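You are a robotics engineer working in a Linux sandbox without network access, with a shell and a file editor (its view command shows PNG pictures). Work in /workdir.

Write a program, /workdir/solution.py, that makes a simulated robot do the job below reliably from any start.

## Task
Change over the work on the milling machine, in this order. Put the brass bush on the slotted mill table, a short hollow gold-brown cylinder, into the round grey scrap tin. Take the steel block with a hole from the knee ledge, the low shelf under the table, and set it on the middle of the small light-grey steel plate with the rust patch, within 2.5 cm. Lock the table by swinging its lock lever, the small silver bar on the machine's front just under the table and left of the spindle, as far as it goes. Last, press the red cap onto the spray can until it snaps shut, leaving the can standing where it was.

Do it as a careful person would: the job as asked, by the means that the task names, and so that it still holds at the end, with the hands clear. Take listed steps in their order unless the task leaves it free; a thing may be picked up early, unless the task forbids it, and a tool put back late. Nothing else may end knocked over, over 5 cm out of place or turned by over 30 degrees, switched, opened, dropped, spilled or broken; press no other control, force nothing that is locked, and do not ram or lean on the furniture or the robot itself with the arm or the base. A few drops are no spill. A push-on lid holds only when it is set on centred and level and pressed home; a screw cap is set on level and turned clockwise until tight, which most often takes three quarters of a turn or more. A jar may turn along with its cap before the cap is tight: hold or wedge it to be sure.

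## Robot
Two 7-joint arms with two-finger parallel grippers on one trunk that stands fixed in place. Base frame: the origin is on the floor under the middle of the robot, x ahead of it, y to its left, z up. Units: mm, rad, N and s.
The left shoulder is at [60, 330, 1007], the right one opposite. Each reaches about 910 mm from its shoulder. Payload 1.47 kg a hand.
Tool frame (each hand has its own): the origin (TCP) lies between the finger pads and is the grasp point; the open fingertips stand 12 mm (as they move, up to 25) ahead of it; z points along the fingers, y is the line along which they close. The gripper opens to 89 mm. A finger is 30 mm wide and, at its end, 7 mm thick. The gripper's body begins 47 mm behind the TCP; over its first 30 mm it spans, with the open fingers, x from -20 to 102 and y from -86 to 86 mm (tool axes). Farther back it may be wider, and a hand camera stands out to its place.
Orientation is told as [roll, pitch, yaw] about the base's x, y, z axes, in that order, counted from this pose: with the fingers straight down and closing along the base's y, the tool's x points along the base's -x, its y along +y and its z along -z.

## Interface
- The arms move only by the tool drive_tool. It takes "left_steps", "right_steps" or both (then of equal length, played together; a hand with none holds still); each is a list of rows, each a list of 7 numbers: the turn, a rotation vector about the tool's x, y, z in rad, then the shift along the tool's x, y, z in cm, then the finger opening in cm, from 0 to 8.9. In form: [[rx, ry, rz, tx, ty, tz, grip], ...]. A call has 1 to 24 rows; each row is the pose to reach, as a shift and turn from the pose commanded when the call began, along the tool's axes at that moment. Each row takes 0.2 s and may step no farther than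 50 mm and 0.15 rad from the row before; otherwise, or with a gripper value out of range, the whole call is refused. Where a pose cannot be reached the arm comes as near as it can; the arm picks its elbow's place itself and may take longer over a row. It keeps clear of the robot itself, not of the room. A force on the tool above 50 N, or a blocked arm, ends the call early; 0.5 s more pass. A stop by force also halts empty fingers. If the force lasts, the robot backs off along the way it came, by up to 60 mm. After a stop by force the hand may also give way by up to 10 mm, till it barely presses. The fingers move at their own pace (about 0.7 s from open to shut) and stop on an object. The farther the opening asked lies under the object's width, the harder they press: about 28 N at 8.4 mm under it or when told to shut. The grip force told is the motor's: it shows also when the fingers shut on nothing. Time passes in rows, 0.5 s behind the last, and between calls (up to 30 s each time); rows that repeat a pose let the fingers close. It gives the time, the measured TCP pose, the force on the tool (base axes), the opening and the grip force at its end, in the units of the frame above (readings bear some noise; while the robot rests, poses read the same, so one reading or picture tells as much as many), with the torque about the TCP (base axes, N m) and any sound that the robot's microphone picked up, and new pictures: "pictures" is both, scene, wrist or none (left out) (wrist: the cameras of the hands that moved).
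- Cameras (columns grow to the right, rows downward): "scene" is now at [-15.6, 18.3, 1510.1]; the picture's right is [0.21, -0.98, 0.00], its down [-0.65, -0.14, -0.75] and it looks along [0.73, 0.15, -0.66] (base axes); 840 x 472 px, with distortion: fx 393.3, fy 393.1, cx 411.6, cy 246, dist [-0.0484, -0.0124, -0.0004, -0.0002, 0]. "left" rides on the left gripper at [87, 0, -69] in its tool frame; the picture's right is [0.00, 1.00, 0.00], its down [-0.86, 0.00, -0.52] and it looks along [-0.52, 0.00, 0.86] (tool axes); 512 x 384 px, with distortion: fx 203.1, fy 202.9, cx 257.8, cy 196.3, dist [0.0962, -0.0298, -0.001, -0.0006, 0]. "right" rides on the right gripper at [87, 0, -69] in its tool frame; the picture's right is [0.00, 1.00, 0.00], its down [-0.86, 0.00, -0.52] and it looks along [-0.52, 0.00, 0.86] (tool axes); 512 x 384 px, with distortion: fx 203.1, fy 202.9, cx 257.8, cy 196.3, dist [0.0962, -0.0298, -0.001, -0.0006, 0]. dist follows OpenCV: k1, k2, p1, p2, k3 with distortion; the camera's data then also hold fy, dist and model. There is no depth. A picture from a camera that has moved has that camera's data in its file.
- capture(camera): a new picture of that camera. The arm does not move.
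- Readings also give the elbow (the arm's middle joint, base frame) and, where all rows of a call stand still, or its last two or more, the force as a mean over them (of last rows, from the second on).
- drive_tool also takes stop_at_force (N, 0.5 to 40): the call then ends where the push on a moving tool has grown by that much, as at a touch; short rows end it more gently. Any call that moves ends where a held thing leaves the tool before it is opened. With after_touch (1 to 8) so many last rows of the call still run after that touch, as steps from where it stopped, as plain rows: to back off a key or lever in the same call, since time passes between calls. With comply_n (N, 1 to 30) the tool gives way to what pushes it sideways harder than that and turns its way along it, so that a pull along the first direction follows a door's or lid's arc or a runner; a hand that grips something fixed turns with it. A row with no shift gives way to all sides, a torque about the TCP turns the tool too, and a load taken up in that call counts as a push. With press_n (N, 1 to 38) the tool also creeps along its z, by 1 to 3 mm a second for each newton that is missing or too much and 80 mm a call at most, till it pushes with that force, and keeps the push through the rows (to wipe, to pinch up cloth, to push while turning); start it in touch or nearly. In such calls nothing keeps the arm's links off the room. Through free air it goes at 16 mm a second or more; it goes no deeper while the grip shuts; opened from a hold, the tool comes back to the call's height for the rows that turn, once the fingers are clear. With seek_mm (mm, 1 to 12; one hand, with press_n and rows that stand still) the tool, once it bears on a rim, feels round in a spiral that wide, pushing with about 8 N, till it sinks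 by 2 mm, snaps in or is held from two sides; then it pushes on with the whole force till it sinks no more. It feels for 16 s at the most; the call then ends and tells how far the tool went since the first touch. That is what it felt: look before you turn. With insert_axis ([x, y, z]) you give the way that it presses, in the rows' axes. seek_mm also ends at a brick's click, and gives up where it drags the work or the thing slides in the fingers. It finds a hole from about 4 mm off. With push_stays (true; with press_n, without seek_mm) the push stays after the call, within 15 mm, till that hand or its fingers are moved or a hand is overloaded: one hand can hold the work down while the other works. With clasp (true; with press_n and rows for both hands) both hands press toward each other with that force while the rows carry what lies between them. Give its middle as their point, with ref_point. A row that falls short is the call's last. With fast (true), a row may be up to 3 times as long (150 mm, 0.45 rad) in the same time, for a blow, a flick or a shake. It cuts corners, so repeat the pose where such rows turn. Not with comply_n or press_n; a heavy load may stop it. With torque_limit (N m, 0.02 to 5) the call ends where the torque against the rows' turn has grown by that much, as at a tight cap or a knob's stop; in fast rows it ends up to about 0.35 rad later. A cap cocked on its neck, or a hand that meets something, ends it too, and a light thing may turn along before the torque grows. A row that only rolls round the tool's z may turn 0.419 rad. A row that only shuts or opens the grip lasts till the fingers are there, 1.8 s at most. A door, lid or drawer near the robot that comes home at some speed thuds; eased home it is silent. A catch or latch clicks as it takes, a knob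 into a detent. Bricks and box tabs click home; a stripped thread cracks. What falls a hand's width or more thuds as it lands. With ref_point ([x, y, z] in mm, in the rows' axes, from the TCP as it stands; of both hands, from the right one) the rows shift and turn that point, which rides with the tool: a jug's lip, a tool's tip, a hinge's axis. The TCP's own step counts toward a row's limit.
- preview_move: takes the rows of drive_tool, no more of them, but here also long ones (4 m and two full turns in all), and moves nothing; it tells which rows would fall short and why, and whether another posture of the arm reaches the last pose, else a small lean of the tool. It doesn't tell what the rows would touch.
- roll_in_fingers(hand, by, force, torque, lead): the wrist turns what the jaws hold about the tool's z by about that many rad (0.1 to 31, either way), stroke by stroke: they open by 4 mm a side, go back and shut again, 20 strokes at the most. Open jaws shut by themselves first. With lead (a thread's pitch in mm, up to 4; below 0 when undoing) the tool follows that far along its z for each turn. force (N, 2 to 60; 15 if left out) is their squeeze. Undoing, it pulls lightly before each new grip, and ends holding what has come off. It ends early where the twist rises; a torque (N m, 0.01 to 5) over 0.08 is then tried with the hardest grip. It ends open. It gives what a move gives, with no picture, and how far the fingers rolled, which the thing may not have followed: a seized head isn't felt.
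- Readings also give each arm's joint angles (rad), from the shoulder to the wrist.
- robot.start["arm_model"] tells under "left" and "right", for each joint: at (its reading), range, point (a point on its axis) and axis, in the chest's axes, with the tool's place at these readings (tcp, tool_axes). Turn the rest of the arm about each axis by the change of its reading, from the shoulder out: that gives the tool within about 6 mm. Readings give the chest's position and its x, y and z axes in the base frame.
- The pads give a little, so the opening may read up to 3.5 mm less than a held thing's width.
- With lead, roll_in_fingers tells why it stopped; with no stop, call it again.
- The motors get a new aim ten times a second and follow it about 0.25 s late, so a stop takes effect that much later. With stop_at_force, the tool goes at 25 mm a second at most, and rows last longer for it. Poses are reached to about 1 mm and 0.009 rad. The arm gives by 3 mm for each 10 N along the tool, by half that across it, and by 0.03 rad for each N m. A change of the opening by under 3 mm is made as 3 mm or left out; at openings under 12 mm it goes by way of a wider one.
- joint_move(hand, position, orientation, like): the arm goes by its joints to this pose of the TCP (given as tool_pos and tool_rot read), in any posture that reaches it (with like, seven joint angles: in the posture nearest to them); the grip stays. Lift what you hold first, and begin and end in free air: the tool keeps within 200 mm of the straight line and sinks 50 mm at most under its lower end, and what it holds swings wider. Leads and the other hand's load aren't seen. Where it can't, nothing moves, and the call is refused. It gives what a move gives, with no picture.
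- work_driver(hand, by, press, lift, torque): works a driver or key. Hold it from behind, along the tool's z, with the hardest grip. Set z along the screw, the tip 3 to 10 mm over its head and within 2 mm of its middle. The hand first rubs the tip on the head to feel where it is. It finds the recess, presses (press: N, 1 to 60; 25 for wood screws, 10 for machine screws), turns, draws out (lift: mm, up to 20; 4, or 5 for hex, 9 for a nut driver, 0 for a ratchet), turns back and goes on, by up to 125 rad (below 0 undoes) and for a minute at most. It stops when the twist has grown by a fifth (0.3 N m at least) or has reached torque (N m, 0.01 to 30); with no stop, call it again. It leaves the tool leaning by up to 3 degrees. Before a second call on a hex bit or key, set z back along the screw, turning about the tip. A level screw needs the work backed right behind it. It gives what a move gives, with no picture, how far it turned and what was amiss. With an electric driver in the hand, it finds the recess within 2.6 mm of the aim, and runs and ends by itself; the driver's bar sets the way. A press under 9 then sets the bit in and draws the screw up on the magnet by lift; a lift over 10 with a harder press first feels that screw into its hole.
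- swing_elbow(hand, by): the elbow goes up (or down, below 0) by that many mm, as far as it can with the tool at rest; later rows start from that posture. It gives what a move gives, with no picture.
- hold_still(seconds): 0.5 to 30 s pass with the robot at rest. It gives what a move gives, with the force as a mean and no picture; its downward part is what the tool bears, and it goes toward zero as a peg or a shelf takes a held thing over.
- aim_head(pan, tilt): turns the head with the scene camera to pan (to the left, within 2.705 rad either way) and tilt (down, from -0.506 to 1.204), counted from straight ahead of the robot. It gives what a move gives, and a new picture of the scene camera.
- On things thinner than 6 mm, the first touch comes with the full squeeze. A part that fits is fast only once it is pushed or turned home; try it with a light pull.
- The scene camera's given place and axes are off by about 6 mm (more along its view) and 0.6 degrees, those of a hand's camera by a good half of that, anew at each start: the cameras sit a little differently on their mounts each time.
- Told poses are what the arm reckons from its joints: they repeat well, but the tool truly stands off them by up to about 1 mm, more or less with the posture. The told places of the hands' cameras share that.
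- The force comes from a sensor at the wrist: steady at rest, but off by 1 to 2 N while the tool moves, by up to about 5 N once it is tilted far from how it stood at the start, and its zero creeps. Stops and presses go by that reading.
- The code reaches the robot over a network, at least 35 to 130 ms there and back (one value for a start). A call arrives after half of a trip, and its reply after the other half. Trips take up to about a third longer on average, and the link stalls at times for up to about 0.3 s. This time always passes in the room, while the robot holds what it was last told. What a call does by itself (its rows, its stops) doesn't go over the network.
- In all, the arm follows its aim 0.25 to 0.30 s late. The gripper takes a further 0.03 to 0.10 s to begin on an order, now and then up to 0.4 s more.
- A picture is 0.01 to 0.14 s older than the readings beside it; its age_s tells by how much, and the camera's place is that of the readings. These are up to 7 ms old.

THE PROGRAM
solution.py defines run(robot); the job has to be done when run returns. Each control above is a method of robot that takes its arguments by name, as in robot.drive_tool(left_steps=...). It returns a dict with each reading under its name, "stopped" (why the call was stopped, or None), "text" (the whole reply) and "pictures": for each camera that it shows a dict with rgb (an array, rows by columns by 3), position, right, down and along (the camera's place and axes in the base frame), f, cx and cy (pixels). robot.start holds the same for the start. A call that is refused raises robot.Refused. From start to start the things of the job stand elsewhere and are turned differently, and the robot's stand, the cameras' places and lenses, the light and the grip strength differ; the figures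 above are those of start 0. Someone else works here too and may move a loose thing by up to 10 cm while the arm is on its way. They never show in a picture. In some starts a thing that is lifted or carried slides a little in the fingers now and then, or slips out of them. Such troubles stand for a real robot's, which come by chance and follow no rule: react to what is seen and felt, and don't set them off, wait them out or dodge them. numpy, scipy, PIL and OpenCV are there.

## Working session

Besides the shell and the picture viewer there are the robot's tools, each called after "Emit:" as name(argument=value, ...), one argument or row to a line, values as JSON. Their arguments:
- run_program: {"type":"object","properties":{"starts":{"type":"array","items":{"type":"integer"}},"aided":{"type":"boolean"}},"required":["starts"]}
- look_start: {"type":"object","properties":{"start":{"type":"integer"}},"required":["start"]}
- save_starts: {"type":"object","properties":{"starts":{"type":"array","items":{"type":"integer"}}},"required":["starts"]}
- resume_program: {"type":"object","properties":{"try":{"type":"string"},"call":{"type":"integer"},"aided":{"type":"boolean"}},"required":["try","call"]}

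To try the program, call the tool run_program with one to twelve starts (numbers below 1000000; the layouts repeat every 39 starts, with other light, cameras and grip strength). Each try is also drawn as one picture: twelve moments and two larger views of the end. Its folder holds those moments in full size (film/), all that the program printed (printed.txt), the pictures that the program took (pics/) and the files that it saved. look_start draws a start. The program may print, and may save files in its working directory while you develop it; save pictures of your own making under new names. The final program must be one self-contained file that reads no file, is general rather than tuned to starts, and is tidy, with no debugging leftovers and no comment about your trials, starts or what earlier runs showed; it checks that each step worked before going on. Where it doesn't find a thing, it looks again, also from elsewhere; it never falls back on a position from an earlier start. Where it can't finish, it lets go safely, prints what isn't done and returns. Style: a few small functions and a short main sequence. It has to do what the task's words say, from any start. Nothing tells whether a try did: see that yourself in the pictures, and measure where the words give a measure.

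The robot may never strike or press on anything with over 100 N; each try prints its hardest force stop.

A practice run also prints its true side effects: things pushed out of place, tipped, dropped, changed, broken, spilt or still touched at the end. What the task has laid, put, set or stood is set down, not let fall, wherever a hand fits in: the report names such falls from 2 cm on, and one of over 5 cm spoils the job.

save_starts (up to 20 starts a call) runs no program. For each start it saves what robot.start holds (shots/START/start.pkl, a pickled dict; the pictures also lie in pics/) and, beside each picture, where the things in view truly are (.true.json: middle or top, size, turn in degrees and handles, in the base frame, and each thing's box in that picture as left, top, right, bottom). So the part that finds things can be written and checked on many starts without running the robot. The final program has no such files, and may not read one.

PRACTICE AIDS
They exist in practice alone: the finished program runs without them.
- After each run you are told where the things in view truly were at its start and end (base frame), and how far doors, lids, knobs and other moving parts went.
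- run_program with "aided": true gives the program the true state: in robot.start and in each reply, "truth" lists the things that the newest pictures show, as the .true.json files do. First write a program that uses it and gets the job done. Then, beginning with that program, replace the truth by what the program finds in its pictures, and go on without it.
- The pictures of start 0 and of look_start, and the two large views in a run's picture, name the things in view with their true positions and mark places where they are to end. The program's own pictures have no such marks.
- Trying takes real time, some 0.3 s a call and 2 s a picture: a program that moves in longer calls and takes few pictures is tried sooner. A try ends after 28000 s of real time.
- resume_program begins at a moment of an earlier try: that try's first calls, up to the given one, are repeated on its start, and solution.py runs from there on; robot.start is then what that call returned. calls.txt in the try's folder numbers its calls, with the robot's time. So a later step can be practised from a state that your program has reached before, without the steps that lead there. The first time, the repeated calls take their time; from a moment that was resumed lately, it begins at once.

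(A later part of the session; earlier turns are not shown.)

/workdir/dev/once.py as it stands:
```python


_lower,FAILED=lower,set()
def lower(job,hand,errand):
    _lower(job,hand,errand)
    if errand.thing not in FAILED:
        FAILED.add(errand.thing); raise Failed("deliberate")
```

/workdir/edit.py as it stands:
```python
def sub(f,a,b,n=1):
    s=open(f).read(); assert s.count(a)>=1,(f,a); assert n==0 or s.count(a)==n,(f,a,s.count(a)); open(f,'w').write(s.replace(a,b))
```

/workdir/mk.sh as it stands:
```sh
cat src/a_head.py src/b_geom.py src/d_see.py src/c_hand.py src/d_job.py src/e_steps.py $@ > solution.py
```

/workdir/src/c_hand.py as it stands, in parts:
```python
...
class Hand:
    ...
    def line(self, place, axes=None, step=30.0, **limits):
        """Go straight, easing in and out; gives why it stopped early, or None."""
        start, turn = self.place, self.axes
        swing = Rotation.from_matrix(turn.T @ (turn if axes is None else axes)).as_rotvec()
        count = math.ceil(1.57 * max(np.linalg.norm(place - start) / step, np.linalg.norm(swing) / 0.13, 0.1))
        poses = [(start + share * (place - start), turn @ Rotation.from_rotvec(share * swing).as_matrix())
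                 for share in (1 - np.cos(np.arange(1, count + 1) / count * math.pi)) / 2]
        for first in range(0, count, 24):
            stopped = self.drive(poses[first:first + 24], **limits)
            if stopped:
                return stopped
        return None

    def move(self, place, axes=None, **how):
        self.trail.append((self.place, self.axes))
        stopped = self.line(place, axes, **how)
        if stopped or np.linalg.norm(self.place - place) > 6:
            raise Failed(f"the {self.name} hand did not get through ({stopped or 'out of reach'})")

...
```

Emit:
run_program(
  starts=[326,295,292,330],
)

```text
start 326: the program ran to its end; ended at 442 s after 244 calls; force stops 0; side effects: none; picture: runs/036_start326/film.png
truly, at the start (base frame, mm): blind bush middle [665.0, 233.0, 978.0], turned -90.0 degrees; scrap tin middle [708.0, 398.0, 970.0], turned 101.0 degrees; half-chamfered steel block middle [542.0, 173.0, 747.0], turned 33.0 degrees; steel plate middle [665.0, 233.0, 948.0], turned -90.0 degrees; table lock lever middle [570.0, 165.0, 815.0], turned to 0.0 degrees (shut 0.0, open 70.0); penetrating oil can middle [633.0, -223.0, 1021.0], turned 125.0 degrees; quill lock lever middle [693.0, -98.0, 1332.0], turned to 0.0 degrees (shut 0.0, open 80.0); quill middle [725.0, 30.0, 1292.0], slid to -0.0 (shut 0.0, open 60.0); lid middle [605.0, -130.0, 963.0], turned -90.0 degrees; spindle middle [725.0, 30.0, 1168.0], turned to 0.0 degrees (shut 0.0, open 360.0)
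truly, at the end (base frame, mm): blind bush middle [705.0, 398.0, 974.0], turned -75.0 degrees; scrap tin middle [706.0, 398.0, 970.0], turned 101.0 degrees; half-chamfered steel block middle [665.0, 232.0, 974.0], turned 20.0 degrees; steel plate middle [665.0, 233.0, 948.0], turned -90.0 degrees; table lock lever middle [570.0, 172.0, 806.0], turned to 70.0 degrees (shut 0.0, open 70.0); penetrating oil can middle [632.0, -223.0, 1021.0], turned 125.0 degrees; raw steel block middle [373.0, -840.0, 922.0], turned -89.0 degrees; green tray middle [50.0, -920.0, 914.0], turned -89.0 degrees; red tray middle [330.0, -920.0, 914.0], turned -91.0 degrees; plug gauge middle [-126.0, -849.0, 908.0], turned -75.0 degrees
truly, parts that move: table lock lever turns from 0 (shut) to 70 (open) degrees: 0 at the start, 0 to 70 on the way, 70 at the end; quill lock lever turns from 0 (shut) to 80 (open) degrees: 0 at the start, 0 to 0 on the way, 0 at the end; quill slides from 0 (shut) to 60 (open) mm: -0 at the start, -0 to -0 on the way, -0 at the end; spindle turns from 0 (shut) to 360 (open) degrees: 0 at the start, 0 to 0 on the way, 0 at the end; saddle lock lever turns from 0 (shut) to 70 (open) degrees: 0 at the start, 0 to 0 on the way, 0 at the end; mill table slides from -60 (shut) to 60 (open) mm: 0 at the start, 0 to 0 on the way, 0 at the end; right table handwheel turns from 0 (shut) to 360 (open) degrees: 0 at the start, 0 to 0 on the way, 0 at the end; left table handwheel turns from 0 (shut) to 360 (open) degrees: 0 at the start, 0 to 0 on the way, 0 at the end
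scrap_bush: deliberate
set_block: deliberate
cap_can: deliberate
All done.

start 295: the program ran to its end; ended at 463 s after 252 calls; force stops 0; side effects: lubricant can tipped; lubricant can was pushed out of place; picture: runs/036_start295/film.png
truly, at the start (base frame, mm): blind bush middle [565.0, 238.0, 978.0], turned -90.0 degrees; scrap tin middle [609.0, 368.0, 970.0], turned -171.0 degrees; half-chamfered steel block middle [441.0, 173.0, 747.0], turned 152.0 degrees; steel plate middle [565.0, 238.0, 948.0], turned -90.0 degrees; table lock lever middle [470.0, 165.0, 815.0], turned to 0.0 degrees (shut 0.0, open 70.0); penetrating oil can middle [691.0, -286.0, 1021.0], turned 93.0 degrees; mains switch middle [458.0, -25.0, 1422.0], turned to 90.0 degrees (shut 0.0, open 90.0); quill lock lever middle [593.0, -98.0, 1332.0], turned to 0.0 degrees (shut 0.0, open 80.0); spindle middle [625.0, 30.0, 1168.0], turned to 0.0 degrees (shut 0.0, open 360.0); lid middle [505.0, -130.0, 963.0], turned -90.0 degrees; speed dial middle [458.0, -25.0, 1475.0], turned to 0.0 degrees (shut -50.0, open 50.0); quill middle [625.0, 30.0, 1292.0], slid to -0.0 (shut 0.0, open 60.0); mill table middle [599.0, 54.0, 911.0], slid to 0.0 (shut -60.0, open 60.0); saddle lock lever middle [463.0, -172.0, 805.0], turned to 0.0 degrees (shut 0.0, open 70.0); flat file middle [631.0, -376.0, 947.0], turned -94.0 degrees
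truly, at the end (base frame, mm): blind bush middle [598.0, 366.0, 974.0], turned -72.0 degrees; scrap tin middle [602.0, 366.0, 970.0], turned -170.0 degrees; half-chamfered steel block middle [564.0, 237.0, 974.0], turned 110.0 degrees; steel plate middle [565.0, 238.0, 948.0], turned -90.0 degrees; table lock lever middle [470.0, 172.0, 806.0], turned to 70.0 degrees (shut 0.0, open 70.0); penetrating oil can middle [588.0, -283.0, 973.0], turned 90.0 degrees; red tray middle [230.0, -920.0, 914.0], turned -91.0 degrees; green tray middle [-50.0, -920.0, 914.0], turned -89.0 degrees
truly, parts that move: table lock lever turns from 0 (shut) to 70 (open) degrees: 0 at the start, 0 to 70 on the way, 70 at the end; mains switch turns from 0 (shut) to 90 (open) degrees: 90 at the start, 90 to 90 on the way, 90 at the end; quill lock lever turns from 0 (shut) to 80 (open) degrees: 0 at the start, 0 to 0 on the way, 0 at the end; spindle turns from 0 (shut) to 360 (open) degrees: 0 at the start, 0 to 0 on the way, 0 at the end; speed dial turns from -50 (shut) to 50 (open) degrees: 0 at the start, 0 to 0 on the way, 0 at the end; quill slides from 0 (shut) to 60 (open) mm: -0 at the start, -0 to -0 on the way, -0 at the end; mill table slides from -60 (shut) to 60 (open) mm: 0 at the start, 0 to 0 on the way, 0 at the end; saddle lock lever turns from 0 (shut) to 70 (open) degrees: 0 at the start, 0 to 0 on the way, 0 at the end
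scrap_bush: deliberate
set_block: deliberate
cap_can: deliberate
cap_can: neither hand has a free way there
cap_can: neither hand has a free way there
cap_can: neither hand has a free way there
cap_can: neither hand has a free way there
Not done: cap onto the can

start 292: the program ran to its end; ended at 514 s after 288 calls; force stops 0; side effects: none; picture: runs/036_start292/film.png
truly, at the start (base frame, mm): blind bush middle [615.0, 305.0, 978.0], turned -90.0 degrees; scrap tin middle [595.0, 453.0, 970.0], turned -90.0 degrees; half-chamfered steel block middle [486.0, 224.0, 747.0], turned -123.0 degrees; steel plate middle [615.0, 305.0, 948.0], turned -90.0 degrees; table lock lever middle [520.0, 215.0, 815.0], turned to 0.0 degrees (shut 0.0, open 70.0); penetrating oil can middle [637.0, -260.0, 1021.0], turned 0.0 degrees; quill lock lever middle [643.0, -48.0, 1332.0], turned to 0.0 degrees (shut 0.0, open 80.0); lid middle [555.0, -80.0, 963.0], turned -90.0 degrees; quill middle [675.0, 80.0, 1292.0], slid to -0.0 (shut 0.0, open 60.0); spindle middle [675.0, 80.0, 1168.0], turned to 0.0 degrees (shut 0.0, open 360.0)
truly, at the end (base frame, mm): blind bush middle [592.0, 457.0, 974.0], turned -41.0 degrees; scrap tin middle [592.0, 456.0, 970.0], turned -90.0 degrees; half-chamfered steel block middle [615.0, 305.0, 974.0], turned -131.0 degrees; steel plate middle [615.0, 305.0, 948.0], turned -90.0 degrees; table lock lever middle [520.0, 222.0, 806.0], turned to 70.0 degrees (shut 0.0, open 70.0); penetrating oil can middle [638.0, -261.0, 1021.0], turned 0.0 degrees; raw steel block middle [235.0, -790.0, 922.0], turned -98.0 degrees; red tray middle [280.0, -870.0, 914.0], turned -91.0 degrees; green tray middle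 [0.0, -870.0, 914.0], turned -89.0 degrees
truly, parts that move: table lock lever turns from 0 (shut) to 70 (open) degrees: 0 at the start, 0 to 70 on the way, 70 at the end; quill lock lever turns from 0 (shut) to 80 (open) degrees: 0 at the start, 0 to 0 on the way, 0 at the end; quill slides from 0 (shut) to 60 (open) mm: -0 at the start, -0 to -0 on the way, -0 at the end; spindle turns from 0 (shut) to 360 (open) degrees: 0 at the start, 0 to 0 on the way, 0 at the end; left table handwheel turns from 0 (shut) to 360 (open) degrees: 0 at the start, 0 to 0 on the way, 0 at the end; saddle lock lever turns from 0 (shut) to 70 (open) degrees: 0 at the start, 0 to 0 on the way, 0 at the end; mill table slides from -60 (shut) to 60 (open) mm: 0 at the start, 0 to 0 on the way, 0 at the end; right table handwheel turns from 0 (shut) to 360 (open) degrees: 0 at the start, 0 to 0 on the way, 0 at the end
scrap_bush: deliberate
set_block: the right hand did not get through (stopped in row 6 (right hand): the held thing left the tool; the commanded pose is now the measured one)
set_block: deliberate
cap_can: deliberate
All done.

start 330: the program ran to its end; ended at 475 s after 268 calls; force stops 0; side effects: none; picture: runs/036_start330/film.png
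truly, at the start (base frame, mm): blind bush middle [615.0, 274.0, 978.0], turned -90.0 degrees; scrap tin middle [660.0, 433.0, 970.0], turned 174.0 degrees; half-chamfered steel block middle [455.0, 225.0, 746.0], turned -115.0 degrees; steel plate middle [615.0, 274.0, 948.0], turned -90.0 degrees; table lock lever middle [520.0, 215.0, 815.0], turned to 0.0 degrees (shut 0.0, open 70.0); penetrating oil can middle [536.0, -174.0, 1021.0], turned -162.0 degrees; lid middle [555.0, -80.0, 963.0], turned -90.0 degrees; spindle middle [675.0, 80.0, 1168.0], turned to 0.0 degrees (shut 0.0, open 360.0); quill middle [675.0, 80.0, 1292.0], slid to -0.0 (shut 0.0, open 60.0); saddle lock lever middle [513.0, -122.0, 805.0], turned to 0.0 degrees (shut 0.0, open 70.0); mill table middle [649.0, 104.0, 911.0], slid to 0.0 (shut -60.0, open 60.0); flat file middle [681.0, -326.0, 947.0], turned -94.0 degrees
truly, at the end (base frame, mm): blind bush middle [662.0, 432.0, 974.0], turned -74.0 degrees; scrap tin middle [660.0, 432.0, 970.0], turned 173.0 degrees; half-chamfered steel block middle [614.0, 274.0, 974.0], turned -133.0 degrees; steel plate middle [615.0, 274.0, 948.0], turned -90.0 degrees; table lock lever middle [520.0, 222.0, 806.0], turned to 70.0 degrees (shut 0.0, open 70.0); penetrating oil can middle [531.0, -172.0, 1021.0], turned -155.0 degrees; raw steel block middle [235.0, -790.0, 922.0], turned -98.0 degrees; red tray middle [280.0, -870.0, 914.0], turned -91.0 degrees; green tray middle [0.0, -870.0, 914.0], turned -89.0 degrees; plug gauge middle [-176.0, -799.0, 908.0], turned -75.0 degrees
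truly, parts that move: table lock lever turns from 0 (shut) to 70 (open) degrees: 0 at the start, 0 to 70 on the way, 70 at the end; spindle turns from 0 (shut) to 360 (open) degrees: 0 at the start, 0 to 0 on the way, 0 at the end; quill slides from 0 (shut) to 60 (open) mm: -0 at the start, -0 to -0 on the way, -0 at the end; saddle lock lever turns from 0 (shut) to 70 (open) degrees: 0 at the start, 0 to 0 on the way, 0 at the end; mill table slides from -60 (shut) to 60 (open) mm: 0 at the start, 0 to 0 on the way, 0 at the end; left table handwheel turns from 0 (shut) to 360 (open) degrees: 0 at the start, 0 to 0 on the way, 0 at the end; right table handwheel turns from 0 (shut) to 360 (open) degrees: 0 at the start, 0 to 0 on the way, 0 at the end; saddle slides from -20 (shut) to 40 (open) mm: 0 at the start, 0 to 0 on the way, 0 at the end
scrap_bush: deliberate
set_block: deliberate
cap_can: deliberate
All done.
```

```bash
cd /workdir && python - <<'E'
from edit import sub
f='src/c_hand.py'
sub(f,'''        self.trail.append((self.place, self.axes))
''','')
sub(f,'''        start, turn = self.place, self.axes
''','''        start, turn = self.place, self.axes
        self.trail.append((start, turn))
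''')
E
sh mk.sh dev/once.py && grep -n "trail" solution.py
```

```text
465:        self.opening, self.parked, self.trail = OPEN, False, []
517:        self.trail.append((start, turn))
789:    hand.trail = []
830:    if hand.holding and hand.trail:
831:        (place, axes), *back = hand.trail
```

Emit:
run_program(
  starts=[295,330,241],
)

```text
start 295: the program ran to its end; ended at 467 s after 262 calls; force stops 0; side effects: none; picture: runs/037_start295/film.png
truly, at the start (base frame, mm): blind bush middle [565.0, 238.0, 978.0], turned -90.0 degrees; scrap tin middle [609.0, 368.0, 970.0], turned -171.0 degrees; half-chamfered steel block middle [441.0, 173.0, 747.0], turned 152.0 degrees; steel plate middle [565.0, 238.0, 948.0], turned -90.0 degrees; table lock lever middle [470.0, 165.0, 815.0], turned to 0.0 degrees (shut 0.0, open 70.0); penetrating oil can middle [691.0, -286.0, 1021.0], turned 93.0 degrees; mains switch middle [458.0, -25.0, 1422.0], turned to 90.0 degrees (shut 0.0, open 90.0); quill lock lever middle [593.0, -98.0, 1332.0], turned to 0.0 degrees (shut 0.0, open 80.0); spindle middle [625.0, 30.0, 1168.0], turned to 0.0 degrees (shut 0.0, open 360.0); lid middle [505.0, -130.0, 963.0], turned -90.0 degrees; speed dial middle [458.0, -25.0, 1475.0], turned to 0.0 degrees (shut -50.0, open 50.0); quill middle [625.0, 30.0, 1292.0], slid to -0.0 (shut 0.0, open 60.0); mill table middle [599.0, 54.0, 911.0], slid to 0.0 (shut -60.0, open 60.0); saddle lock lever middle [463.0, -172.0, 805.0], turned to 0.0 degrees (shut 0.0, open 70.0); flat file middle [631.0, -376.0, 947.0], turned -94.0 degrees
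truly, at the end (base frame, mm): blind bush middle [609.0, 362.0, 974.0], turned -75.0 degrees; scrap tin middle [609.0, 365.0, 970.0], turned -171.0 degrees; half-chamfered steel block middle [563.0, 237.0, 974.0], turned 110.0 degrees; steel plate middle [565.0, 238.0, 948.0], turned -90.0 degrees; table lock lever middle [470.0, 172.0, 806.0], turned to 70.0 degrees (shut 0.0, open 70.0); penetrating oil can middle [690.0, -286.0, 1021.0], turned 93.0 degrees; red tray middle [230.0, -920.0, 914.0], turned -91.0 degrees; green tray middle [-50.0, -920.0, 914.0], turned -89.0 degrees
truly, parts that move: table lock lever turns from 0 (shut) to 70 (open) degrees: 0 at the start, 0 to 70 on the way, 70 at the end; mains switch turns from 0 (shut) to 90 (open) degrees: 90 at the start, 90 to 90 on the way, 90 at the end; quill lock lever turns from 0 (shut) to 80 (open) degrees: 0 at the start, 0 to 0 on the way, 0 at the end; spindle turns from 0 (shut) to 360 (open) degrees: 0 at the start, 0 to 0 on the way, 0 at the end; speed dial turns from -50 (shut) to 50 (open) degrees: 0 at the start, 0 to 0 on the way, 0 at the end; quill slides from 0 (shut) to 60 (open) mm: -0 at the start, -0 to -0 on the way, -0 at the end; mill table slides from -60 (shut) to 60 (open) mm: 0 at the start, 0 to 0 on the way, 0 at the end; saddle lock lever turns from 0 (shut) to 70 (open) degrees: 0 at the start, 0 to 0 on the way, 0 at the end
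scrap_bush: deliberate
set_block: deliberate
cap_can: deliberate
All done.

start 330: the program ran to its end; ended at 473 s after 271 calls; force stops 0; side effects: none; picture: runs/037_start330/film.png
truly, at the start (base frame, mm): blind bush middle [615.0, 274.0, 978.0], turned -90.0 degrees; scrap tin middle [660.0, 433.0, 970.0], turned 174.0 degrees; half-chamfered steel block middle [455.0, 225.0, 746.0], turned -115.0 degrees; steel plate middle [615.0, 274.0, 948.0], turned -90.0 degrees; table lock lever middle [520.0, 215.0, 815.0], turned to 0.0 degrees (shut 0.0, open 70.0); penetrating oil can middle [536.0, -174.0, 1021.0], turned -162.0 degrees; lid middle [555.0, -80.0, 963.0], turned -90.0 degrees; spindle middle [675.0, 80.0, 1168.0], turned to 0.0 degrees (shut 0.0, open 360.0); quill middle [675.0, 80.0, 1292.0], slid to -0.0 (shut 0.0, open 60.0); saddle lock lever middle [513.0, -122.0, 805.0], turned to 0.0 degrees (shut 0.0, open 70.0); mill table middle [649.0, 104.0, 911.0], slid to 0.0 (shut -60.0, open 60.0); flat file middle [681.0, -326.0, 947.0], turned -94.0 degrees
truly, at the end (base frame, mm): blind bush middle [660.0, 437.0, 974.0], turned -72.0 degrees; scrap tin middle [660.0, 436.0, 970.0], turned 174.0 degrees; half-chamfered steel block middle [613.0, 274.0, 974.0], turned -133.0 degrees; steel plate middle [615.0, 274.0, 948.0], turned -90.0 degrees; table lock lever middle [520.0, 222.0, 806.0], turned to 70.0 degrees (shut 0.0, open 70.0); penetrating oil can middle [535.0, -173.0, 1021.0], turned -163.0 degrees; raw steel block middle [235.0, -790.0, 922.0], turned -98.0 degrees; red tray middle [280.0, -870.0, 914.0], turned -91.0 degrees; green tray middle [0.0, -870.0, 914.0], turned -89.0 degrees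; plug gauge middle [-176.0, -799.0, 908.0], turned -75.0 degrees
truly, parts that move: table lock lever turns from 0 (shut) to 70 (open) degrees: 0 at the start, 0 to 70 on the way, 70 at the end; spindle turns from 0 (shut) to 360 (open) degrees: 0 at the start, 0 to 0 on the way, 0 at the end; quill slides from 0 (shut) to 60 (open) mm: -0 at the start, -0 to -0 on the way, -0 at the end; saddle lock lever turns from 0 (shut) to 70 (open) degrees: 0 at the start, 0 to 0 on the way, 0 at the end; mill table slides from -60 (shut) to 60 (open) mm: 0 at the start, 0 to 0 on the way, 0 at the end; left table handwheel turns from 0 (shut) to 360 (open) degrees: 0 at the start, 0 to 0 on the way, 0 at the end; right table handwheel turns from 0 (shut) to 360 (open) degrees: 0 at the start, 0 to 0 on the way, 0 at the end; saddle slides from -20 (shut) to 40 (open) mm: 0 at the start, 0 to 0 on the way, 0 at the end
scrap_bush: deliberate
set_block: deliberate
cap_can: deliberate
All done.

start 241: the program ran to its end; ended at 320 s after 160 calls; force stops 0; side effects: block knee tipped; block knee was dropped, not set down; half-chamfered steel block was let fall 11 cm into its place; picture: runs/037_start241/film.png
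truly, at the start (base frame, mm): blind bush middle [608.0, -311.0, 978.0], turned -135.0 degrees; scrap tin middle [733.0, -246.0, 970.0], turned -157.0 degrees; half-chamfered steel block middle [498.0, -260.0, 746.0], turned 143.0 degrees; steel plate middle [608.0, -311.0, 948.0], turned -135.0 degrees; table lock lever middle [555.0, -322.0, 815.0], turned to 0.0 degrees (shut 0.0, open 70.0); penetrating oil can middle [367.0, -755.0, 1021.0], turned 83.0 degrees; quill lock lever middle [456.0, -595.0, 1332.0], turned to 0.0 degrees (shut 0.0, open 80.0)
truly, at the end (base frame, mm): blind bush middle [731.0, -250.0, 974.0], turned -122.0 degrees; scrap tin middle [731.0, -248.0, 970.0], turned -157.0 degrees; half-chamfered steel block middle [431.0, -371.0, 747.0], turned 143.0 degrees; steel plate middle [649.0, -386.0, 948.0], turned -142.0 degrees; table lock lever middle [555.0, -322.0, 815.0], turned to 0.0 degrees (shut 0.0, open 70.0); penetrating oil can middle [367.0, -755.0, 1021.0], turned 83.0 degrees; flat file middle [287.0, -818.0, 947.0], turned -139.0 degrees; right table handwheel middle [172.0, -858.0, 858.0], turned to 0.0 degrees (shut 0.0, open 360.0)
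truly, parts that move: table lock lever turns from 0 (shut) to 70 (open) degrees: 0 at the start, 0 to 0 on the way, 0 at the end; quill lock lever turns from 0 (shut) to 80 (open) degrees: 0 at the start, 0 to 0 on the way, 0 at the end; quill slides from 0 (shut) to 60 (open) mm: -0 at the start, -0 to -0 on the way, -0 at the end; spindle turns from 0 (shut) to 360 (open) degrees: 0 at the start, 0 to 0 on the way, 0 at the end; saddle lock lever turns from 0 (shut) to 70 (open) degrees: 0 at the start, 0 to 0 on the way, 0 at the end; mill table slides from -60 (shut) to 60 (open) mm: 0 at the start, 0 to 0 on the way, 0 at the end; right table handwheel turns from 0 (shut) to 360 (open) degrees: 0 at the start, 0 to 0 on the way, 0 at the end; orange air gun trigger turns from 0 (shut) to 14 (open) degrees: -0 at the start, -0 to -0 on the way, -0 at the end
scrap_bush: the right hand did not get through (stopped in row 3 (right hand): the held thing left the tool; the commanded pose is now the measured one)
scrap_bush: deliberate
set_block: the left hand did not get through (stopped in row 5 (left hand): the held thing left the tool; the commanded pose is now the measured one)
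set_block: the right hand did not get through (stopped in row 9 (right hand): the held thing left the tool; the commanded pose is now the measured one)
set_block: neither hand has a free way there
set_block: neither hand has a free way there
set_block: neither hand has a free way there
Not done: block onto the plate; lock the table; cap onto the can
```

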